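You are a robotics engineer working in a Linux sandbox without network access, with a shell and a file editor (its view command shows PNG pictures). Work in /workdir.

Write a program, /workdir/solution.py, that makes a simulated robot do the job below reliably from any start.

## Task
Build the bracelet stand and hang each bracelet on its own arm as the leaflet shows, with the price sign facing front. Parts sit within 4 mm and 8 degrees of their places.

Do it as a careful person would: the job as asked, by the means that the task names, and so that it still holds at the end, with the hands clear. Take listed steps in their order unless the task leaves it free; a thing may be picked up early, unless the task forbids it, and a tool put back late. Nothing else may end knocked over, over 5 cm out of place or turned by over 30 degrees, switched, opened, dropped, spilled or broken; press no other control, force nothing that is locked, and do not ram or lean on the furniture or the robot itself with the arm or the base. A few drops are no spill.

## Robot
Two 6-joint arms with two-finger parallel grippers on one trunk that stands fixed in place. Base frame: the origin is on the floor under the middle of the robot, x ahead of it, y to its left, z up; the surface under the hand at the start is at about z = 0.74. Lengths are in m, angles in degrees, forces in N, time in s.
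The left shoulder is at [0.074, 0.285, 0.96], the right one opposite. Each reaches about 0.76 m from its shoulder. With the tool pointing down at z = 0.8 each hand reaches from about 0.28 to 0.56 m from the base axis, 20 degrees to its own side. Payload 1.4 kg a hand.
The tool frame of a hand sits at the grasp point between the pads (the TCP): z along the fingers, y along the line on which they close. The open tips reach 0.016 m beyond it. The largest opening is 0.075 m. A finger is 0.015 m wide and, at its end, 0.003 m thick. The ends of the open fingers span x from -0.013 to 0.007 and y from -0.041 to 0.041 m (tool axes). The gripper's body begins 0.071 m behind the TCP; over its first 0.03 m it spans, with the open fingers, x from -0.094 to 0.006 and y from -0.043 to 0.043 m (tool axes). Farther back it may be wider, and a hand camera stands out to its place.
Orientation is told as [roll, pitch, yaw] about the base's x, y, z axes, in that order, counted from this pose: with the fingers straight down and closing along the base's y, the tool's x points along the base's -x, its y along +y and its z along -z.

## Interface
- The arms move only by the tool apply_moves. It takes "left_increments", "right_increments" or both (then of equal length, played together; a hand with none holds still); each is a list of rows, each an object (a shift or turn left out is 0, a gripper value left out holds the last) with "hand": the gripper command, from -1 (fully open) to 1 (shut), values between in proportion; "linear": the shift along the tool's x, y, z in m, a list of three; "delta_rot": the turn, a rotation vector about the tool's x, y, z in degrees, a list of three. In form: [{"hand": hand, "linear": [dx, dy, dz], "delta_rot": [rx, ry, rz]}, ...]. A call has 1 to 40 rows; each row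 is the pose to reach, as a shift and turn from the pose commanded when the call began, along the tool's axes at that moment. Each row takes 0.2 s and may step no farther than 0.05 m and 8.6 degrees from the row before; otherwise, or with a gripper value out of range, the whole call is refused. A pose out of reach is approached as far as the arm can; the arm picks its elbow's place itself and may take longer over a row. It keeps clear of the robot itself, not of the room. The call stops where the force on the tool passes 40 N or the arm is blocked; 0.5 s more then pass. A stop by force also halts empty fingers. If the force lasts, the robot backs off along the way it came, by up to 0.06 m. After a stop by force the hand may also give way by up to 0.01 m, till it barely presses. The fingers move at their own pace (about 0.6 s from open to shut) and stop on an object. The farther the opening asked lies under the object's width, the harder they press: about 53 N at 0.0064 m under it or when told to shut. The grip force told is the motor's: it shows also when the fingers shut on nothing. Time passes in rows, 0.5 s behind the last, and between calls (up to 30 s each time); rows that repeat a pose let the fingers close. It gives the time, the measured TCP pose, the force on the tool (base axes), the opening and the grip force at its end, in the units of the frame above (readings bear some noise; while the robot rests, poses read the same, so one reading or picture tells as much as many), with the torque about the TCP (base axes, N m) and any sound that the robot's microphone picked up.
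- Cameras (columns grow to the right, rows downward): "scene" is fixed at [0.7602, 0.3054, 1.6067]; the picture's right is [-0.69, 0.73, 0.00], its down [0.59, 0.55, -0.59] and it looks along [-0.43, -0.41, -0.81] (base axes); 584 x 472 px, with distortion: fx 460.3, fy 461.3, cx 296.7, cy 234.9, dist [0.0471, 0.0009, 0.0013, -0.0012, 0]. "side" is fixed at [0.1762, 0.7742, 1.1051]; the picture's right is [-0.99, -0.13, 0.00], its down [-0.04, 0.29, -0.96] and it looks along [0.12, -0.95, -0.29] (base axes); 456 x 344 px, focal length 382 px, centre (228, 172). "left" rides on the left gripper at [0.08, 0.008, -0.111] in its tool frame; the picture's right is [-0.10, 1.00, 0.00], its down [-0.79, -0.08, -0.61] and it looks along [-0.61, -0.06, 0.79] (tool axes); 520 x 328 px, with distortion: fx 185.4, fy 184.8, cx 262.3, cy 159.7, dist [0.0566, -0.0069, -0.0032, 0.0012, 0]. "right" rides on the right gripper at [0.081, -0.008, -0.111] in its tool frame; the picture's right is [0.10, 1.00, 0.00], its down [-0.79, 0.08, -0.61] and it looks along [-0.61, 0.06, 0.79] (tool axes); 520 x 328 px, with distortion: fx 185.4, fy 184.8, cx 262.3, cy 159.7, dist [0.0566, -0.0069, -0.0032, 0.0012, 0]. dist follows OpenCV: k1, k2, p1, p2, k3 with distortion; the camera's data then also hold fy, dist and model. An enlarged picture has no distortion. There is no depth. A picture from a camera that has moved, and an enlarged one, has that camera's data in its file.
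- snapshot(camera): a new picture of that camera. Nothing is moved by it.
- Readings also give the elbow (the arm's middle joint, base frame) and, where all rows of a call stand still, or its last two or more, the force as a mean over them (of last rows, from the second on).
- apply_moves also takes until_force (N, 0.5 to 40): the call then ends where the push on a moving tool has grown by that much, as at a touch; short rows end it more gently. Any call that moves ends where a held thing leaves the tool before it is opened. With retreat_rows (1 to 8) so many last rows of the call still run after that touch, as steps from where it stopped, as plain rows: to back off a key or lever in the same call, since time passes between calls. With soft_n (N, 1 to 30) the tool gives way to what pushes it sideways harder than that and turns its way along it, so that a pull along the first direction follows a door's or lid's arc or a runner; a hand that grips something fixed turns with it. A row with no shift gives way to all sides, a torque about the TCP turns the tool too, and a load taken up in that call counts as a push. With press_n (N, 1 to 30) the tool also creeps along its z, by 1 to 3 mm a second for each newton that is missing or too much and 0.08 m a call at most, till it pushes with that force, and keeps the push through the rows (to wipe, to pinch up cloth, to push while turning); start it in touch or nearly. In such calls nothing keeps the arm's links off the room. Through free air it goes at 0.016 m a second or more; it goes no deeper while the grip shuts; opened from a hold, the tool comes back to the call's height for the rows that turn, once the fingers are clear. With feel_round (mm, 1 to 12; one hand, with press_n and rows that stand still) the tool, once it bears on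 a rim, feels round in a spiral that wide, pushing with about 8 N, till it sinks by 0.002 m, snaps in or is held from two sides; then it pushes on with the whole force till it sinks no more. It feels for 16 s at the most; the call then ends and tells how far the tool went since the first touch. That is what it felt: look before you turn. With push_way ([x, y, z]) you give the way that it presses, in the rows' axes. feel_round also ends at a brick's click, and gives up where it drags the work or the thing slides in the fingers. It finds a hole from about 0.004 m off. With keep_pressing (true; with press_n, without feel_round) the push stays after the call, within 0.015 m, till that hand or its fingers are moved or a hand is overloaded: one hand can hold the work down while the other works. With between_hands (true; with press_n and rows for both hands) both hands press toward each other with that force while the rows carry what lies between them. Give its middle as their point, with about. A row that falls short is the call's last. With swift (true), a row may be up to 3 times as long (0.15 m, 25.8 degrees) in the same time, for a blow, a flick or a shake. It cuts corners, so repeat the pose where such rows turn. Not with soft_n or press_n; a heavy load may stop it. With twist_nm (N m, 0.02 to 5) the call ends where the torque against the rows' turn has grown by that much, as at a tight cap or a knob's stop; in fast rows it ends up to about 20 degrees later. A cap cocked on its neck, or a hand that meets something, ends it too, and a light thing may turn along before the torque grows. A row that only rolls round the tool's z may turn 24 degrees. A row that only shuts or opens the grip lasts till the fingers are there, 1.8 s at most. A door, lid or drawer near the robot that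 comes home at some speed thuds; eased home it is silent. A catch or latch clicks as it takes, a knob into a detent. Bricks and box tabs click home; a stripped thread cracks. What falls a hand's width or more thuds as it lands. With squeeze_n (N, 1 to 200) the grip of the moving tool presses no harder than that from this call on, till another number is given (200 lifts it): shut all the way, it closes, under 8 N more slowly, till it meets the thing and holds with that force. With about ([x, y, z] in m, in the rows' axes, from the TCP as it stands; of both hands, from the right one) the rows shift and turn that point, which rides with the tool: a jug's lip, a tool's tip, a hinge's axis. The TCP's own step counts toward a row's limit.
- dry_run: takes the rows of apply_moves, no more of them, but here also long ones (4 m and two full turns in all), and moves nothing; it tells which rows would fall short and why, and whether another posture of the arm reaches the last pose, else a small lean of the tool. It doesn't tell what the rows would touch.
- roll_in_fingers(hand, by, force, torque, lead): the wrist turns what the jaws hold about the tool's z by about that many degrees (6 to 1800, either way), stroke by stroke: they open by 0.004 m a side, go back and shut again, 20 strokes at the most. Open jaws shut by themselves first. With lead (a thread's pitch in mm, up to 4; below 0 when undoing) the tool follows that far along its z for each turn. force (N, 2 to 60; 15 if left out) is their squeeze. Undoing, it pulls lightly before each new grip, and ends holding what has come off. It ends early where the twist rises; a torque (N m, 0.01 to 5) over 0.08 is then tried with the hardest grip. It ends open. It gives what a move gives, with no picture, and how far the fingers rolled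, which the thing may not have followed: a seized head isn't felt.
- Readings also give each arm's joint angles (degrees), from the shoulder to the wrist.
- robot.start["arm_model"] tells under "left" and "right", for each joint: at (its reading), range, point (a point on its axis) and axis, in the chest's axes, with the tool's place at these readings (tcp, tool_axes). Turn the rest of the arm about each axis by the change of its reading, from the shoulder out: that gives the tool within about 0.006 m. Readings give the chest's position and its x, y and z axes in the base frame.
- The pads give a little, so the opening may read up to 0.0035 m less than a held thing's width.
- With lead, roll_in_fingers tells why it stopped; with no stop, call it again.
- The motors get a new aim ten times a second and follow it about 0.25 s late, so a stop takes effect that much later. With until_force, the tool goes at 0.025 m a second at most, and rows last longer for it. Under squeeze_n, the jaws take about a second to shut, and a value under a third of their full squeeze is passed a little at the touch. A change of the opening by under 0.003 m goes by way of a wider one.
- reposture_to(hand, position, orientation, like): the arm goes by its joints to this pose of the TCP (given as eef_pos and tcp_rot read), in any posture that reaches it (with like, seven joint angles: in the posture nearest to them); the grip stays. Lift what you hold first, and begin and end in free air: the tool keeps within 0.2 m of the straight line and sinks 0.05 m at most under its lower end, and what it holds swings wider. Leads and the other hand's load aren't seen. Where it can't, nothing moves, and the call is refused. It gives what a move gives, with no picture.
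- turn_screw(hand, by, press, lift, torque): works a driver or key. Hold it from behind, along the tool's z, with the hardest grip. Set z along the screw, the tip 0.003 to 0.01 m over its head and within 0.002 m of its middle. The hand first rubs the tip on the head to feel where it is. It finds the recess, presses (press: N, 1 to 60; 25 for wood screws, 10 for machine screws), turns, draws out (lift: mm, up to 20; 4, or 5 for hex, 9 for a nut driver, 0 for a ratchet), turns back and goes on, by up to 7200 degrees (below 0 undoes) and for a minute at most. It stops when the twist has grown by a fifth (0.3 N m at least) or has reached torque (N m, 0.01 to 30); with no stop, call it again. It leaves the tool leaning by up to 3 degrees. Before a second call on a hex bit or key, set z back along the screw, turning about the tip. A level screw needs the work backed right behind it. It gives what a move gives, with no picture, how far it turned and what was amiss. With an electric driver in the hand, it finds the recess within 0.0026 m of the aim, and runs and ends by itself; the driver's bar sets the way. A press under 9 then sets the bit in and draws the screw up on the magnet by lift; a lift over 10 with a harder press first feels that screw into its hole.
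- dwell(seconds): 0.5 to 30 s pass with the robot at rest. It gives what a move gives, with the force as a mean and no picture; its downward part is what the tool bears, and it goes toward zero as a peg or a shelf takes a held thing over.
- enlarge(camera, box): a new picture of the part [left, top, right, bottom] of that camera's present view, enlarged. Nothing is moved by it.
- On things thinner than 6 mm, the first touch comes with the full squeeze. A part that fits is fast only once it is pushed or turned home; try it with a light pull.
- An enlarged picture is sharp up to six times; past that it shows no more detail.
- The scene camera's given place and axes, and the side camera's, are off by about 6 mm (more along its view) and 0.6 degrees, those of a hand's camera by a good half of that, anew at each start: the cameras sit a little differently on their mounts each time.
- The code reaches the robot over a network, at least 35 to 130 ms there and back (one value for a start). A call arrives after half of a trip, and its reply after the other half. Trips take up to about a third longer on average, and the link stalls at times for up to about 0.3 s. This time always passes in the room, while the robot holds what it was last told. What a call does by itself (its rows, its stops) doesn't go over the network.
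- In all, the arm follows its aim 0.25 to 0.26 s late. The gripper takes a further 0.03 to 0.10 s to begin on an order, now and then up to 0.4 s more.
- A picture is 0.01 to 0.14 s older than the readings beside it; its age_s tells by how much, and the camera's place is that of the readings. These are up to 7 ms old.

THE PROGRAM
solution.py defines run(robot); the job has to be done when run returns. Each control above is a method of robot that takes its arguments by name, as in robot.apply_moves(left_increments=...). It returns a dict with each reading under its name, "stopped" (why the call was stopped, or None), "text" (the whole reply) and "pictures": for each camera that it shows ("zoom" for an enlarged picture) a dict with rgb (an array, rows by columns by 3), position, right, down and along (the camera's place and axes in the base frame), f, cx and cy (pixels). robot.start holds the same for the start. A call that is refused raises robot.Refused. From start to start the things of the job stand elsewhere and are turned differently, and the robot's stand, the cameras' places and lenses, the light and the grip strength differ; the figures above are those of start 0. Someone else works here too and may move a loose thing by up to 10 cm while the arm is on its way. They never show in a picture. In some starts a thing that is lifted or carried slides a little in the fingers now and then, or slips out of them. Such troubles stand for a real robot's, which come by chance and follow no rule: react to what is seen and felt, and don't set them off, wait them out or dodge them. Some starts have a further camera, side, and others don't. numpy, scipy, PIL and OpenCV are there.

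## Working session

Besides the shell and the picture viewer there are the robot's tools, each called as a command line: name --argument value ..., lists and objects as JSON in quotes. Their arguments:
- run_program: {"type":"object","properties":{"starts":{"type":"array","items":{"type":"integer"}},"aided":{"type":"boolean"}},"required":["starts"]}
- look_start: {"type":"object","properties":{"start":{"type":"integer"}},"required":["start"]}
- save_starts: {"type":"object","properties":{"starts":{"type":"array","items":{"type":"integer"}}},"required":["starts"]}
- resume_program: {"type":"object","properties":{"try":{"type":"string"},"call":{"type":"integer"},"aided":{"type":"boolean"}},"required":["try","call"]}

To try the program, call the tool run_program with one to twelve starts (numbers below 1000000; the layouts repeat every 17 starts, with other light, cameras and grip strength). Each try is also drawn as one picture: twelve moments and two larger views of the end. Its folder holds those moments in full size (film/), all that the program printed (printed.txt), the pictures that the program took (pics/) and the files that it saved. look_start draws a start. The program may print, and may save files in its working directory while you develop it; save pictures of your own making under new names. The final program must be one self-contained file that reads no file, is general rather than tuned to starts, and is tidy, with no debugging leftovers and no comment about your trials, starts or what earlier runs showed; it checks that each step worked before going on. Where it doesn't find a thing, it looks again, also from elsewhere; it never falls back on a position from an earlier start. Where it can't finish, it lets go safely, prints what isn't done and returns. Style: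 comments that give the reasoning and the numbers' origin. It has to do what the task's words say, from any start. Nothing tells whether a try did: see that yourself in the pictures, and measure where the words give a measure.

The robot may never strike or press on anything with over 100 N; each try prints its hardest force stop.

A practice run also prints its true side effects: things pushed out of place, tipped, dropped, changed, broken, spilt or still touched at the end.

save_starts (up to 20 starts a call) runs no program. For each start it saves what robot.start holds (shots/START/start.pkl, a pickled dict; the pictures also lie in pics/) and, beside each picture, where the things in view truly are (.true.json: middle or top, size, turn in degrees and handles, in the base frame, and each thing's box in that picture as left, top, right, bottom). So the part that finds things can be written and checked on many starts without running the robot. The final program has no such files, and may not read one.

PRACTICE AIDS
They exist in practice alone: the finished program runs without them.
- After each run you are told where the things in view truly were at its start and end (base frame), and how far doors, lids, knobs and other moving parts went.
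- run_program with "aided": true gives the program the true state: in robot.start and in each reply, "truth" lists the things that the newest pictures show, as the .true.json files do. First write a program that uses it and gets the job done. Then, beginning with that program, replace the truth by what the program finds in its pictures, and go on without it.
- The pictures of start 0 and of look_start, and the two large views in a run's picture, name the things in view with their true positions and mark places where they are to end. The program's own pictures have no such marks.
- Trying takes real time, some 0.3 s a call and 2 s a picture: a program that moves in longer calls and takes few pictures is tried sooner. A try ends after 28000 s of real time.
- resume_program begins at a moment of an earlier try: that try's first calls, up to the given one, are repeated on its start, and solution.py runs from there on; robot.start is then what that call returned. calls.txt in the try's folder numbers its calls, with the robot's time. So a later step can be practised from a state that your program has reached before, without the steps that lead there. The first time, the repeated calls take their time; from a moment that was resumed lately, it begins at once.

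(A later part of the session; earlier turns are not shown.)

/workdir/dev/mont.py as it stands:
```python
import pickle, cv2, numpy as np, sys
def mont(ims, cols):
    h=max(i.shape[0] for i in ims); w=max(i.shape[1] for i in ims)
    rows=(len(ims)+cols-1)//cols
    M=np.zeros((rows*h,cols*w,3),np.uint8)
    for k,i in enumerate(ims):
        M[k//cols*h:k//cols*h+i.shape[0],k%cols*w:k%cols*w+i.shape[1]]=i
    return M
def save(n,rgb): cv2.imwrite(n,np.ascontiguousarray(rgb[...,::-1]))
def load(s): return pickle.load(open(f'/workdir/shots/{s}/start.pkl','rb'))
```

View /workdir/runs/046_start266/film.png

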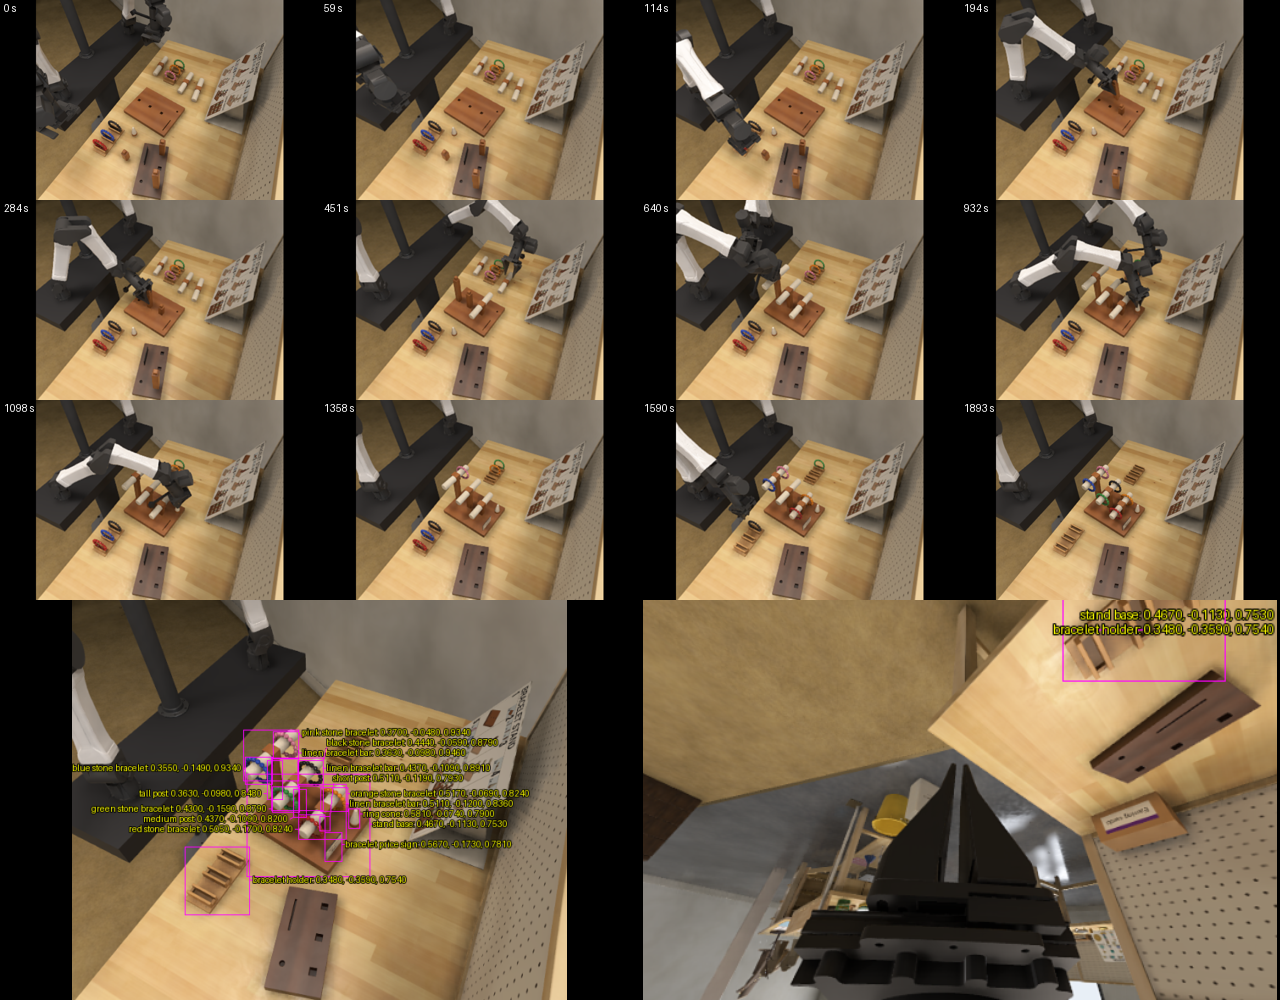

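View /workdir/runs/046_start261/film.png

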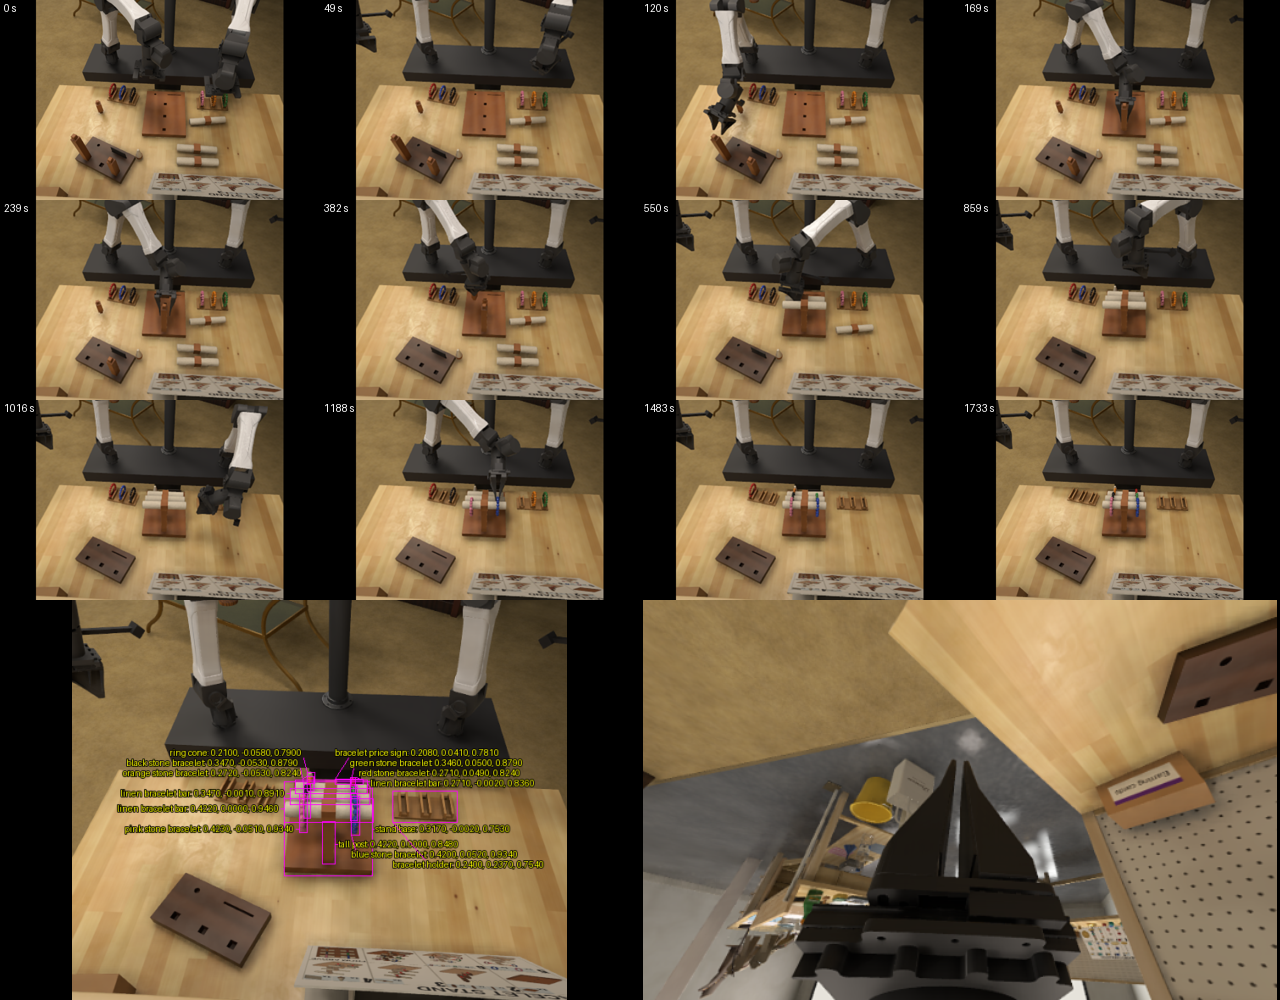

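```bash
cd /workdir; ls runs/046_start261 runs/046_start261/film; ls runs/046_start261/pics | wc -l; ls runs/046_start261/pics | sed -n '1,10p'; awk '{$1="";$2="";$3="";print}' runs/046_start*/calls.txt | sort | uniq -c | sort -rn | head; cat dev/dm.py
```

```text
runs/046_start261:
calls.txt
film
film.png
pics
printed.txt
solution.py

runs/046_start261/film:
00_0s.png
01_49s.png
02_120s.png
03_169s.png
04_239s.png
05_382s.png
06_550s.png
07_859s.png
08_1016s.png
09_1188s.png
10_1483s.png
11_1733s.png
564
000_left.json
000_left.png
000_right.json
000_right.png
000_scene.json
000_scene.png
000_side.json
000_side.png
002_zoom.json
002_zoom.png
   4212    apply_moves
   2924    enlarge
    201    dry_run
import sys,cv2,glob
from mont import mont,save
d=glob.glob(f'/workdir/runs/{sys.argv[1]}*')[0]; cols=int(sys.argv[2]); ims=[]
for a in sys.argv[3:]:
    r=list(map(int,a.split('-')))
    for i in range(r[0],r[-1]+1):
        im=cv2.imread(f'{d}/dbg/{i:03d}.jpg')
        if im is not None:
            k=min(1560/cols/im.shape[1],1560/cols*.63/im.shape[0]); ims.append(cv2.resize(im[...,::-1],None,fx=k,fy=k,interpolation=cv2.INTER_AREA))
save('/workdir/v/a.png',mont(ims,cols))
```

run_program --starts '[267,268,269,270,271,272,273,274,275,276,277,278]' --aided false

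```text
start 267: the program ran to its end; ended at 1131 s after 514 calls; force stops 0; side effects: none; picture: runs/047_start267/film.png
truly, at the start (base frame, m): stand base middle [0.418, -0.097, 0.753], turned -86.0 degrees; short post middle [0.75, -0.299, 0.785], turned 102.0 degrees; linen bracelet bar middle [0.488, 0.134, 0.756], turned -101.0 degrees; medium post middle [0.543, -0.28, 0.818], turned -81.0 degrees; linen bracelet bar middle [0.449, 0.31, 0.756], turned -175.0 degrees; tall post middle [0.565, -0.418, 0.846], turned -81.0 degrees; linen bracelet bar middle [0.603, 0.119, 0.756], turned -93.0 degrees; red stone bracelet middle [0.313, -0.401, 0.786], turned -91.0 degrees; orange stone bracelet middle [0.334, 0.145, 0.786], turned -105.0 degrees; green stone bracelet middle [0.348, 0.198, 0.786], turned -105.0 degrees; black stone bracelet middle [0.315, -0.291, 0.786], turned -91.0 degrees; blue stone bracelet middle [0.314, -0.346, 0.786], turned -91.0 degrees; pink stone bracelet middle [0.318, 0.089, 0.786], turned -105.0 degrees; bracelet price sign middle [0.48, -0.321, 0.779], turned -81.0 degrees; ring cone middle [0.484, -0.525, 0.776], turned -177.0 degrees; bracelet holder middle [0.333, 0.144, 0.754], turned -105.0 degrees
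truly, at the end (base frame, m): stand base middle [0.418, -0.097, 0.753], turned -86.0 degrees; short post middle [0.373, -0.1, 0.793], turned -176.0 degrees; linen bracelet bar middle [0.448, -0.095, 0.891], turned -86.0 degrees; medium post middle [0.448, -0.095, 0.82], turned -86.0 degrees; linen bracelet bar middle [0.373, -0.1, 0.836], turned 94.0 degrees; tall post middle [0.522, -0.09, 0.848], turned -86.0 degrees; linen bracelet bar middle [0.522, -0.09, 0.946], turned -86.0 degrees; red stone bracelet middle [0.369, -0.048, 0.824], turned -87.0 degrees; orange stone bracelet middle [0.376, -0.151, 0.824], turned -85.0 degrees; green stone bracelet middle [0.444, -0.045, 0.879], turned -86.0 degrees; black stone bracelet middle [0.451, -0.147, 0.879], turned -86.0 degrees; blue stone bracelet middle [0.519, -0.038, 0.934], turned -86.0 degrees; pink stone bracelet middle [0.526, -0.142, 0.934], turned -86.0 degrees; bracelet price sign middle [0.307, -0.06, 0.781], turned -86.0 degrees; ring cone middle [0.314, -0.159, 0.79], turned -44.0 degrees; bracelet holder middle [0.314, -0.347, 0.754], turned -91.0 degrees
The stand is built and the bracelets hang on it.

start 268: the program ran to its end; ended at 1666 s after 679 calls; force stops 0; side effects: none; picture: runs/047_start268/film.png
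truly, at the start (base frame, m): stand base middle [0.327, -0.083, 0.753], turned 88.0 degrees; short post middle [0.357, -0.27, 0.785], turned -35.0 degrees; linen bracelet bar middle [0.521, -0.009, 0.756], turned -91.0 degrees; medium post middle [0.517, -0.264, 0.818], turned -99.0 degrees; linen bracelet bar middle [0.422, 0.247, 0.756], turned 77.0 degrees; tall post middle [0.495, -0.403, 0.846], turned -99.0 degrees; linen bracelet bar middle [0.517, 0.2, 0.756], turned -103.0 degrees; red stone bracelet middle [0.284, -0.378, 0.786], turned -84.0 degrees; orange stone bracelet middle [0.295, 0.202, 0.786], turned -93.0 degrees; green stone bracelet middle [0.298, 0.257, 0.786], turned -93.0 degrees; black stone bracelet middle [0.272, -0.269, 0.786], turned -84.0 degrees; blue stone bracelet middle [0.278, -0.324, 0.786], turned -84.0 degrees; pink stone bracelet middle [0.293, 0.144, 0.786], turned -93.0 degrees; bracelet price sign middle [0.445, -0.283, 0.779], turned -99.0 degrees; ring cone middle [0.193, -0.32, 0.776], turned 113.0 degrees; bracelet holder middle [0.295, 0.2, 0.754], turned -93.0 degrees
truly, at the end (base frame, m): stand base middle [0.327, -0.083, 0.753], turned 88.0 degrees; short post middle [0.372, -0.085, 0.793], turned -2.0 degrees; linen bracelet bar middle [0.372, -0.085, 0.836], turned -92.0 degrees; medium post middle [0.297, -0.082, 0.82], turned -2.0 degrees; linen bracelet bar middle [0.223, -0.079, 0.946], turned -93.0 degrees; tall post middle [0.222, -0.079, 0.848], turned -2.0 degrees; linen bracelet bar middle [0.298, -0.082, 0.891], turned 88.0 degrees; red stone bracelet middle [0.37, -0.137, 0.824], turned -93.0 degrees; orange stone bracelet middle [0.374, -0.032, 0.824], turned -98.0 degrees; green stone bracelet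 middle [0.295, -0.134, 0.879], turned 87.0 degrees; black stone bracelet middle [0.3, -0.03, 0.879], turned -92.0 degrees; blue stone bracelet middle [0.22, -0.131, 0.934], turned -98.0 degrees; pink stone bracelet middle [0.225, -0.027, 0.934], turned -86.0 degrees; bracelet price sign middle [0.434, -0.133, 0.781], turned 88.0 degrees; ring cone middle [0.437, -0.033, 0.79], turned 45.0 degrees; bracelet holder middle [0.278, -0.325, 0.754], turned -84.0 degrees
Trying again: right arm: stopped in row 17 (right hand): the held thing left the tool; the commanded pose is now the measured one
Trying again: the right arm would meet the robot's body
The stand is built and the bracelets hang on it.

start 269: the program ran to its end; ended at 1274 s after 562 calls; force stops 0; side effects: none; picture: runs/047_start269/film.png
truly, at the start (base frame, m): stand base middle [0.428, 0.012, 0.753], turned -91.0 degrees; short post middle [0.289, -0.167, 0.785], turned 82.0 degrees; linen bracelet bar middle [0.479, 0.239, 0.756], turned -76.0 degrees; medium post middle [0.699, -0.147, 0.818], turned -91.0 degrees; linen bracelet bar middle [0.587, 0.237, 0.756], turned 105.0 degrees; tall post middle [0.696, -0.287, 0.846], turned -91.0 degrees; linen bracelet bar middle [0.522, 0.391, 0.756], turned -170.0 degrees; red stone bracelet middle [0.379, -0.331, 0.786], turned -106.0 degrees; orange stone bracelet middle [0.356, 0.222, 0.786], turned -111.0 degrees; green stone bracelet middle [0.375, 0.273, 0.786], turned -111.0 degrees; black stone bracelet middle [0.41, -0.225, 0.786], turned -106.0 degrees; blue stone bracelet middle [0.394, -0.278, 0.786], turned -106.0 degrees; pink stone bracelet middle [0.335, 0.168, 0.786], turned -111.0 degrees; bracelet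 price sign middle [0.63, -0.176, 0.779], turned -91.0 degrees; ring cone middle [0.464, -0.152, 0.776], turned -134.0 degrees; bracelet holder middle [0.355, 0.221, 0.754], turned -111.0 degrees
truly, at the end (base frame, m): stand base middle [0.428, 0.012, 0.753], turned -91.0 degrees; short post middle [0.383, 0.014, 0.793], turned 179.0 degrees; linen bracelet bar middle [0.383, 0.014, 0.836], turned -91.0 degrees; medium post middle [0.458, 0.012, 0.82], turned -91.0 degrees; linen bracelet bar middle [0.533, 0.01, 0.946], turned 90.0 degrees; tall post middle [0.533, 0.01, 0.848], turned -90.0 degrees; linen bracelet bar middle [0.458, 0.012, 0.891], turned 89.0 degrees; red stone bracelet middle [0.384, 0.068, 0.824], turned -90.0 degrees; orange stone bracelet middle [0.383, -0.037, 0.824], turned -91.0 degrees; green stone bracelet middle [0.459, 0.063, 0.879], turned -90.0 degrees; black stone bracelet middle [0.457, -0.04, 0.879], turned -91.0 degrees; blue stone bracelet middle [0.534, 0.062, 0.934], turned -90.0 degrees; pink stone bracelet middle [0.533, -0.043, 0.934], turned -91.0 degrees; bracelet price sign middle [0.322, 0.061, 0.781], turned -91.0 degrees; ring cone middle [0.319, -0.04, 0.79], turned -80.0 degrees; bracelet holder middle [0.394, -0.279, 0.754], turned -106.0 degrees
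The stand is built and the bracelets hang on it.

start 270: the program ran to its end; ended at 1491 s after 608 calls; force stops 0; side effects: none; picture: runs/047_start270/film.png
truly, at the start (base frame, m): stand base middle [0.333, 0.029, 0.753], turned -87.0 degrees; short post middle [0.295, -0.398, 0.785], turned 15.0 degrees; linen bracelet bar middle [0.381, 0.245, 0.756], turned -70.0 degrees; medium post middle [0.468, -0.158, 0.818], turned -84.0 degrees; linen bracelet bar middle [0.545, 0.038, 0.756], turned 93.0 degrees; tall post middle [0.483, -0.297, 0.846], turned -84.0 degrees; linen bracelet bar middle [0.287, 0.379, 0.756], turned -170.0 degrees; red stone bracelet middle [0.257, -0.273, 0.786], turned -116.0 degrees; orange stone bracelet middle [0.275, 0.236, 0.786], turned -90.0 degrees; green stone bracelet middle [0.275, 0.291, 0.786], turned -90.0 degrees; black stone bracelet middle [0.305, -0.174, 0.786], turned -116.0 degrees; blue stone bracelet middle [0.281, -0.224, 0.786], turned -116.0 degrees; pink stone bracelet middle [0.275, 0.179, 0.786], turned -90.0 degrees; bracelet price sign middle [0.403, -0.195, 0.779], turned -84.0 degrees; ring cone middle [0.559, -0.321, 0.776], turned 145.0 degrees; bracelet holder middle [0.275, 0.235, 0.754], turned -90.0 degrees
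truly, at the end (base frame, m): stand base middle [0.333, 0.029, 0.753], turned -87.0 degrees; short post middle [0.288, 0.026, 0.793], turned -177.0 degrees; linen bracelet bar middle [0.363, 0.03, 0.891], turned -87.0 degrees; medium post middle [0.363, 0.03, 0.82], turned -87.0 degrees; linen bracelet bar middle [0.438, 0.035, 0.946], turned 94.0 degrees; tall post middle [0.438, 0.035, 0.848], turned -86.0 degrees; linen bracelet bar middle [0.288, 0.026, 0.836], turned 93.0 degrees; red stone bracelet middle [0.285, 0.079, 0.824], turned -86.0 degrees; orange stone bracelet middle [0.291, -0.026, 0.824], turned -87.0 degrees; green stone bracelet middle [0.36, 0.082, 0.879], turned -87.0 degrees; black stone bracelet middle [0.366, -0.021, 0.879], turned -86.0 degrees; blue stone bracelet middle [0.434, 0.087, 0.934], turned -87.0 degrees; pink stone bracelet middle [0.441, -0.017, 0.934], turned -86.0 degrees; bracelet price sign middle [0.222, 0.068, 0.781], turned -87.0 degrees; ring cone middle [0.228, -0.032, 0.79], turned -123.0 degrees; bracelet holder middle [0.275, 0.235, 0.754], turned -90.0 degrees
The stand is built and the bracelets hang on it.

start 271: the program ran to its end; ended at 1264 s after 551 calls; force stops 0; side effects: none; picture: runs/047_start271/film.png
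truly, at the start (base frame, m): stand base middle [0.533, -0.117, 0.753], turned -94.0 degrees; short post middle [0.34, -0.203, 0.785], turned -34.0 degrees; linen bracelet bar middle [0.5, 0.184, 0.756], turned -90.0 degrees; medium post middle [0.623, -0.303, 0.818], turned -70.0 degrees; linen bracelet bar middle [0.569, 0.15, 0.756], turned -84.0 degrees; tall post middle [0.671, -0.435, 0.846], turned -70.0 degrees; linen bracelet bar middle [0.641, 0.103, 0.756], turned -89.0 degrees; red stone bracelet middle [0.451, -0.386, 0.786], turned -74.0 degrees; orange stone bracelet middle [0.384, 0.116, 0.786], turned -108.0 degrees; green stone bracelet middle [0.401, 0.168, 0.786], turned -108.0 degrees; black stone bracelet middle [0.42, -0.281, 0.786], turned -74.0 degrees; blue stone bracelet middle [0.436, -0.334, 0.786], turned -74.0 degrees; pink stone bracelet middle [0.367, 0.061, 0.786], turned -108.0 degrees; bracelet price sign middle [0.569, -0.355, 0.779], turned -70.0 degrees; ring cone middle [0.336, -0.435, 0.776], turned 98.0 degrees; bracelet holder middle [0.436, -0.335, 0.754], turned -74.0 degrees
truly, at the end (base frame, m): stand base middle [0.533, -0.117, 0.753], turned -94.0 degrees; short post middle [0.488, -0.114, 0.793], turned -4.0 degrees; linen bracelet bar middle [0.488, -0.114, 0.836], turned -94.0 degrees; medium post middle [0.562, -0.119, 0.82], turned -94.0 degrees; linen bracelet bar middle [0.562, -0.119, 0.891], turned 86.0 degrees; tall post middle [0.637, -0.124, 0.848], turned -93.0 degrees; linen bracelet bar middle [0.638, -0.124, 0.946], turned -93.0 degrees; red stone bracelet middle [0.491, -0.062, 0.824], turned -93.0 degrees; orange stone bracelet middle [0.484, -0.165, 0.824], turned -93.0 degrees; green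 stone bracelet middle [0.566, -0.066, 0.879], turned -94.0 degrees; black stone bracelet middle [0.559, -0.17, 0.879], turned -94.0 degrees; blue stone bracelet middle [0.641, -0.072, 0.934], turned -93.0 degrees; pink stone bracelet middle [0.635, -0.175, 0.934], turned 86.0 degrees; bracelet price sign middle [0.428, -0.065, 0.781], turned -94.0 degrees; ring cone middle [0.421, -0.164, 0.79], turned 48.0 degrees; bracelet holder middle [0.443, -0.33, 0.754], turned -82.0 degrees
The stand is built and the bracelets hang on it.

start 272: the program ran to its end; ended at 1914 s after 785 calls; force stops 0; side effects: none; picture: runs/047_start272/film.png
truly, at the start (base frame, m): stand base middle [0.278, -0.158, 0.753], turned -104.0 degrees; short post middle [0.593, -0.492, 0.785], turned 150.0 degrees; linen bracelet bar middle [0.361, 0.088, 0.756], turned -60.0 degrees; medium post middle [0.394, -0.343, 0.818], turned -91.0 degrees; linen bracelet bar middle [0.381, 0.259, 0.756], turned -1.0 degrees; tall post middle [0.39, -0.483, 0.846], turned -91.0 degrees; linen bracelet bar middle [0.498, -0.082, 0.756], turned 93.0 degrees; red stone bracelet middle [0.231, -0.444, 0.786], turned -91.0 degrees; orange stone bracelet middle [0.228, 0.093, 0.786], turned -77.0 degrees; green stone bracelet middle [0.215, 0.146, 0.786], turned -77.0 degrees; black stone bracelet middle [0.232, -0.334, 0.786], turned -91.0 degrees; blue stone bracelet middle [0.232, -0.389, 0.786], turned -91.0 degrees; pink stone bracelet middle [0.241, 0.037, 0.786], turned -77.0 degrees; bracelet price sign middle [0.325, -0.372, 0.779], turned -91.0 degrees; ring cone middle [0.336, -0.548, 0.776], turned 177.0 degrees; bracelet holder middle [0.228, 0.091, 0.754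], turned -77.0 degrees
truly, at the end (base frame, m): stand base middle [0.313, -0.155, 0.753], turned -105.0 degrees; short post middle [0.27, -0.143, 0.793], turned -105.0 degrees; linen bracelet bar middle [0.27, -0.143, 0.836], turned -105.0 degrees; medium post middle [0.342, -0.162, 0.82], turned -105.0 degrees; linen bracelet bar middle [0.342, -0.162, 0.891], turned -105.0 degrees; tall post middle [0.414, -0.181, 0.848], turned -105.0 degrees; linen bracelet bar middle [0.414, -0.181, 0.946], turned 76.0 degrees; red stone bracelet middle [0.283, -0.093, 0.824], turned -105.0 degrees; orange stone bracelet middle [0.257, -0.193, 0.824], turned -105.0 degrees; green stone bracelet middle [0.355, -0.111, 0.879], turned -104.0 degrees; black stone bracelet middle [0.329, -0.211, 0.879], turned -105.0 degrees; blue stone bracelet middle [0.427, -0.131, 0.934], turned -104.0 degrees; pink stone bracelet middle [0.401, -0.233, 0.934], turned -105.0 degrees; bracelet price sign middle [0.22, -0.083, 0.781], turned -105.0 degrees; ring cone middle [0.195, -0.181, 0.79], turned -86.0 degrees; bracelet holder middle [0.23, -0.393, 0.754], turned -88.0 degrees
The stand is built and the bracelets hang on it.

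start 273: the program ran to its end; ended at 2427 s after 874 calls; force stops 0; side effects: none; picture: runs/047_start273/film.png
truly, at the start (base frame, m): stand base middle [0.476, 0.041, 0.753], turned 87.0 degrees; short post middle [0.292, -0.088, 0.785], turned 7.0 degrees; linen bracelet bar middle [0.464, 0.258, 0.756], turned -93.0 degrees; medium post middle [0.602, -0.174, 0.818], turned -75.0 degrees; linen bracelet bar middle [0.527, 0.256, 0.756], turned 93.0 degrees; tall post middle [0.638, -0.309, 0.846], turned -75.0 degrees; linen bracelet bar middle [0.606, 0.28, 0.756], turned -75.0 degrees; red stone bracelet middle [0.439, -0.23, 0.786], turned -78.0 degrees; orange stone bracelet middle [0.372, 0.323, 0.786], turned -77.0 degrees; green stone bracelet middle [0.359, 0.377, 0.786], turned -77.0 degrees; black stone bracelet middle [0.417, -0.122, 0.786], turned -78.0 degrees; blue stone bracelet middle [0.428, -0.176, 0.786], turned -78.0 degrees; pink stone bracelet middle [0.385, 0.267, 0.786], turned -77.0 degrees; bracelet price sign middle [0.544, -0.22, 0.779], turned -75.0 degrees; ring cone middle [0.28, -0.269, 0.776], turned 105.0 degrees; bracelet holder middle [0.372, 0.322, 0.754], turned -77.0 degrees
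truly, at the end (base frame, m): stand base middle [0.476, 0.041, 0.753], turned 87.0 degrees; short post middle [0.521, 0.039, 0.793], turned 85.0 degrees; linen bracelet bar middle [0.371, 0.048, 0.946], turned -95.0 degrees; medium post middle [0.446, 0.043, 0.82], turned -4.0 degrees; linen bracelet bar middle [0.446, 0.043, 0.891], turned 85.0 degrees; tall post middle [0.371, 0.048, 0.848], turned -4.0 degrees; linen bracelet bar middle [0.521, 0.039, 0.836], turned -96.0 degrees; red stone bracelet middle [0.515, -0.01, 0.824], turned -92.0 degrees; orange stone bracelet middle [0.526, 0.09, 0.824], turned -95.0 degrees; green stone bracelet middle [0.441, -0.01, 0.879], turned -96.0 degrees; black stone bracelet middle [0.45, 0.094, 0.879], turned -95.0 degrees; blue stone bracelet middle [0.367, -0.004, 0.934], turned -95.0 degrees; pink stone bracelet middle [0.375, 0.1, 0.934], turned -94.0 degrees; bracelet price sign middle [0.581, -0.01, 0.781], turned 86.0 degrees; ring cone middle [0.587, 0.09, 0.79], turned 147.0 degrees; bracelet holder middle [0.372, 0.322, 0.754], turned -77.0 degrees
Trying again: the tall post does not enter its joint
Trying again: the tall post does not enter its joint
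The stand is built and the bracelets hang on it.

start 274: the program ran to its end; ended at 1553 s after 690 calls; force stops 0; side effects: none; picture: runs/047_start274/film.png
truly, at the start (base frame, m): stand base middle [0.311, -0.024, 0.753], turned -90.0 degrees; short post middle [0.347, -0.238, 0.785], turned -173.0 degrees; linen bracelet bar middle [0.398, 0.226, 0.756], turned -86.0 degrees; medium post middle [0.522, -0.231, 0.818], turned -93.0 degrees; linen bracelet bar middle [0.539, 0.028, 0.756], turned 93.0 degrees; tall post middle [0.514, -0.37, 0.846], turned -93.0 degrees; linen bracelet bar middle [0.471, 0.207, 0.756], turned 96.0 degrees; red stone bracelet middle [0.236, -0.369, 0.786], turned -78.0 degrees; orange stone bracelet middle [0.246, 0.222, 0.786], turned -89.0 degrees; green stone bracelet middle [0.245, 0.277, 0.786], turned -89.0 degrees; black stone bracelet middle [0.212, -0.261, 0.786], turned -78.0 degrees; blue stone bracelet middle [0.224, -0.315, 0.786], turned -78.0 degrees; pink stone bracelet middle [0.247, 0.165, 0.786], turned -89.0 degrees; bracelet price sign middle [0.452, -0.257, 0.779], turned -93.0 degrees; ring cone middle [0.596, -0.202, 0.776], turned 135.0 degrees; bracelet holder middle [0.224, -0.316, 0.754], turned -78.0 degrees
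truly, at the end (base frame, m): stand base middle [0.311, -0.024, 0.753], turned -90.0 degrees; short post middle [0.266, -0.024, 0.793], turned -90.0 degrees; linen bracelet bar middle [0.266, -0.024, 0.836], turned -90.0 degrees; medium post middle [0.341, -0.024, 0.82], turned -90.0 degrees; linen bracelet bar middle [0.416, -0.025, 0.946], turned 90.0 degrees; tall post middle [0.416, -0.025, 0.848], turned -90.0 degrees; linen bracelet bar middle [0.341, -0.024, 0.891], turned 90.0 degrees; red stone bracelet middle [0.266, 0.027, 0.824], turned -89.0 degrees; orange stone bracelet middle [0.266, -0.075, 0.824], turned -90.0 degrees; green stone bracelet middle [0.341, 0.029, 0.879], turned -90.0 degrees; black stone bracelet middle [0.341, -0.076, 0.879], turned -90.0 degrees; blue stone bracelet middle [0.416, 0.026, 0.934], turned -90.0 degrees; pink stone bracelet middle [0.417, -0.077, 0.934], turned -90.0 degrees; bracelet price sign middle [0.205, 0.021, 0.781], turned -90.0 degrees; ring cone middle [0.203, -0.078, 0.79], turned -111.0 degrees; bracelet holder middle [0.224, -0.316, 0.754], turned -78.0 degrees
Trying again: the right arm would meet the robot's body
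The stand is built and the bracelets hang on it.

start 275: the program ran to its end; ended at 1194 s after 523 calls; force stops 0; side effects: none; picture: runs/047_start275/film.png
truly, at the start (base frame, m): stand base middle [0.349, -0.124, 0.753], turned -96.0 degrees; short post middle [0.666, -0.324, 0.785], turned -137.0 degrees; linen bracelet bar middle [0.399, 0.131, 0.756], turned -90.0 degrees; medium post middle [0.469, -0.301, 0.818], turned -97.0 degrees; linen bracelet bar middle [0.451, 0.212, 0.756], turned 92.0 degrees; tall post middle [0.451, -0.44, 0.846], turned -97.0 degrees; linen bracelet bar middle [0.517, 0.218, 0.756], turned -88.0 degrees; red stone bracelet middle [0.258, -0.402, 0.786], turned -87.0 degrees; orange stone bracelet middle [0.268, 0.095, 0.786], turned -80.0 degrees; green stone bracelet middle [0.259, 0.149, 0.786], turned -80.0 degrees; black stone bracelet middle [0.253, -0.292, 0.786], turned -87.0 degrees; blue stone bracelet middle [0.255, -0.347, 0.786], turned -87.0 degrees; pink stone bracelet middle [0.278, 0.038, 0.786], turned -80.0 degrees; bracelet price sign middle [0.398, -0.322, 0.779], turned -97.0 degrees; ring cone middle [0.595, -0.289, 0.776], turned -142.0 degrees; bracelet holder middle [0.268, 0.094, 0.754], turned -80.0 degrees
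truly, at the end (base frame, m): stand base middle [0.349, -0.124, 0.753], turned -96.0 degrees; short post middle [0.304, -0.119, 0.793], turned -96.0 degrees; linen bracelet bar middle [0.304, -0.12, 0.836], turned -96.0 degrees; medium post middle [0.379, -0.127, 0.82], turned -96.0 degrees; linen bracelet bar middle [0.379, -0.127, 0.891], turned 84.0 degrees; tall post middle [0.453, -0.134, 0.848], turned -96.0 degrees; linen bracelet bar middle [0.453, -0.134, 0.946], turned -96.0 degrees; red stone bracelet middle [0.309, -0.067, 0.824], turned -96.0 degrees; orange stone bracelet middle [0.298, -0.171, 0.824], turned -97.0 degrees; green stone bracelet middle [0.384, -0.075, 0.879], turned -96.0 degrees; black stone bracelet middle [0.374, -0.178, 0.879], turned -96.0 degrees; blue stone bracelet middle [0.458, -0.083, 0.934], turned -95.0 degrees; pink stone bracelet middle [0.448, -0.183, 0.934], turned -95.0 degrees; bracelet price sign middle [0.245, -0.068, 0.781], turned -96.0 degrees; ring cone middle [0.236, -0.168, 0.79], turned -61.0 degrees; bracelet holder middle [0.255, -0.348, 0.754], turned -87.0 degrees
The stand is built and the bracelets hang on it.

start 276: the program ran to its end; ended at 1297 s after 557 calls; force stops 0; side effects: none; picture: runs/047_start276/film.png
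truly, at the start (base frame, m): stand base middle [0.373, -0.04, 0.753], turned -98.0 degrees; short post middle [0.592, -0.12, 0.785], turned 94.0 degrees; linen bracelet bar middle [0.423, 0.193, 0.756], turned -88.0 degrees; medium post middle [0.553, -0.271, 0.818], turned -103.0 degrees; linen bracelet bar middle [0.492, 0.222, 0.756], turned -82.0 degrees; tall post middle [0.521, -0.407, 0.846], turned -103.0 degrees; linen bracelet bar middle [0.591, 0.087, 0.756], turned -88.0 degrees; red stone bracelet middle [0.336, -0.367, 0.786], turned -68.0 degrees; orange stone bracelet middle [0.319, 0.223, 0.786], turned -70.0 degrees; green stone bracelet middle [0.3, 0.275, 0.786], turned -70.0 degrees; black stone bracelet middle [0.294, -0.265, 0.786], turned -68.0 degrees; blue stone bracelet middle [0.315, -0.316, 0.786], turned -68.0 degrees; pink stone bracelet middle [0.338, 0.169, 0.786], turned -70.0 degrees; bracelet price sign middle [0.48, -0.284, 0.779], turned -103.0 degrees; ring cone middle [0.64, -0.279, 0.776], turned 77.0 degrees; bracelet holder middle [0.319, 0.222, 0.754], turned -70.0 degrees
truly, at the end (base frame, m): stand base middle [0.373, -0.04, 0.753], turned -98.0 degrees; short post middle [0.328, -0.033, 0.793], turned 172.0 degrees; linen bracelet bar middle [0.329, -0.034, 0.836], turned 82.0 degrees; medium post middle [0.403, -0.044, 0.82], turned -99.0 degrees; linen bracelet bar middle [0.403, -0.044, 0.891], turned -99.0 degrees; tall post middle [0.477, -0.055, 0.848], turned -99.0 degrees; linen bracelet bar middle [0.477, -0.055, 0.946], turned -99.0 degrees; red stone bracelet middle [0.336, 0.018, 0.824], turned -98.0 degrees; orange stone bracelet middle [0.321, -0.085, 0.824], turned -98.0 degrees; green stone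 bracelet middle [0.41, 0.008, 0.879], turned -98.0 degrees; black stone bracelet middle [0.395, -0.096, 0.879], turned -99.0 degrees; blue stone bracelet middle [0.485, -0.003, 0.934], turned -100.0 degrees; pink stone bracelet middle [0.469, -0.106, 0.934], turned -98.0 degrees; bracelet price sign middle [0.272, 0.02, 0.781], turned -98.0 degrees; ring cone middle [0.258, -0.078, 0.79], turned 111.0 degrees; bracelet holder middle [0.315, -0.317, 0.754], turned -68.0 degrees
The stand is built and the bracelets hang on it.

start 277: the program ran to its end; ended at 1377 s after 610 calls; force stops 0; side effects: none; picture: runs/047_start277/film.png
truly, at the start (base frame, m): stand base middle [0.476, -0.159, 0.753], turned -83.0 degrees; short post middle [0.46, -0.317, 0.785], turned -179.0 degrees; linen bracelet bar middle [0.45, 0.086, 0.756], turned -97.0 degrees; medium post middle [0.59, -0.361, 0.818], turned -86.0 degrees; linen bracelet bar middle [0.534, 0.106, 0.756], turned -88.0 degrees; tall post middle [0.601, -0.501, 0.846], turned -86.0 degrees; linen bracelet bar middle [0.617, 0.105, 0.756], turned -89.0 degrees; red stone bracelet middle [0.353, -0.43, 0.786], turned -108.0 degrees; orange stone bracelet middle [0.336, 0.08, 0.786], turned -70.0 degrees; green stone bracelet middle [0.317, 0.132, 0.786], turned -70.0 degrees; black stone bracelet middle [0.386, -0.326, 0.786], turned -108.0 degrees; blue stone bracelet middle [0.37, -0.378, 0.786], turned -108.0 degrees; pink stone bracelet middle [0.356, 0.026, 0.786], turned -70.0 degrees; bracelet price sign middle [0.525, -0.396, 0.779], turned -86.0 degrees; ring cone middle [0.635, -0.418, 0.776], turned 85.0 degrees; bracelet holder middle [0.369, -0.379, 0.754], turned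 -108.0 degrees
truly, at the end (base frame, m): stand base middle [0.476, -0.159, 0.753], turned -83.0 degrees; short post middle [0.431, -0.164, 0.793], turned -173.0 degrees; linen bracelet bar middle [0.431, -0.164, 0.836], turned -83.0 degrees; medium post middle [0.505, -0.155, 0.82], turned -83.0 degrees; linen bracelet bar middle [0.506, -0.155, 0.891], turned -83.0 degrees; tall post middle [0.58, -0.146, 0.848], turned -83.0 degrees; linen bracelet bar middle [0.58, -0.146, 0.946], turned -83.0 degrees; red stone bracelet middle [0.425, -0.11, 0.824], turned -83.0 degrees; orange stone bracelet middle [0.437, -0.215, 0.824], turned -83.0 degrees; green stone bracelet middle [0.499, -0.103, 0.879], turned -82.0 degrees; black stone bracelet middle [0.512, -0.209, 0.879], turned -83.0 degrees; blue stone bracelet middle [0.573, -0.095, 0.934], turned -83.0 degrees; pink stone bracelet middle [0.586, -0.199, 0.934], turned -82.0 degrees; bracelet price sign middle [0.363, -0.127, 0.781], turned -83.0 degrees; ring cone middle [0.375, -0.226, 0.79], turned 49.0 degrees; bracelet holder middle [0.369, -0.379, 0.754], turned -108.0 degrees
The stand is built and the bracelets hang on it.

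start 278: the program ran to its end; ended at 1287 s after 590 calls; force stops 0; side effects: none; picture: runs/047_start278/film.png
truly, at the start (base frame, m): stand base middle [0.317, -0.001, 0.753], turned -89.0 degrees; short post middle [0.324, -0.32, 0.785], turned -62.0 degrees; linen bracelet bar middle [0.56, 0.147, 0.756], turned 92.0 degrees; medium post middle [0.628, -0.179, 0.818], turned -112.0 degrees; linen bracelet bar middle [0.353, 0.204, 0.756], turned -82.0 degrees; tall post middle [0.575, -0.309, 0.846], turned -112.0 degrees; linen bracelet bar middle [0.503, 0.147, 0.756], turned -91.0 degrees; red stone bracelet middle [0.216, -0.279, 0.786], turned -101.0 degrees; orange stone bracelet middle [0.24, 0.239, 0.786], turned -90.0 degrees; green stone bracelet middle [0.24, 0.294, 0.786], turned -90.0 degrees; black stone bracelet middle [0.237, -0.171, 0.786], turned -101.0 degrees; blue stone bracelet middle [0.226, -0.225, 0.786], turned -101.0 degrees; pink stone bracelet middle [0.241, 0.181, 0.786], turned -90.0 degrees; bracelet price sign middle [0.553, -0.181, 0.779], turned -112.0 degrees; ring cone middle [0.551, -0.098, 0.776], turned -109.0 degrees; bracelet holder middle [0.24, 0.238, 0.754], turned -90.0 degrees
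truly, at the end (base frame, m): stand base middle [0.317, -0.001, 0.753], turned -89.0 degrees; short post middle [0.272, -0.002, 0.793], turned 91.0 degrees; linen bracelet bar middle [0.422, 0.0, 0.946], turned 91.0 degrees; medium post middle [0.347, -0.001, 0.82], turned 0.0 degrees; linen bracelet bar middle [0.272, -0.002, 0.836], turned -89.0 degrees; tall post middle [0.422, 0.0, 0.848], turned -89.0 degrees; linen bracelet bar middle [0.347, -0.001, 0.891], turned -90.0 degrees; red stone bracelet middle [0.271, 0.05, 0.824], turned -88.0 degrees; orange stone bracelet middle [0.272, -0.055, 0.824], turned -89.0 degrees; green stone bracelet middle [0.347, 0.049, 0.879], turned -90.0 degrees; black stone bracelet middle [0.347, -0.054, 0.879], turned -91.0 degrees; blue stone bracelet middle [0.421, 0.054, 0.934], turned -89.0 degrees; pink stone bracelet middle [0.422, -0.051, 0.934], turned -89.0 degrees; bracelet price sign middle [0.208, 0.042, 0.781], turned -89.0 degrees; ring cone middle [0.21, -0.058, 0.79], turned -54.0 degrees; bracelet holder middle [0.24, 0.238, 0.754], turned -90.0 degrees
The stand is built and the bracelets hang on it.
```

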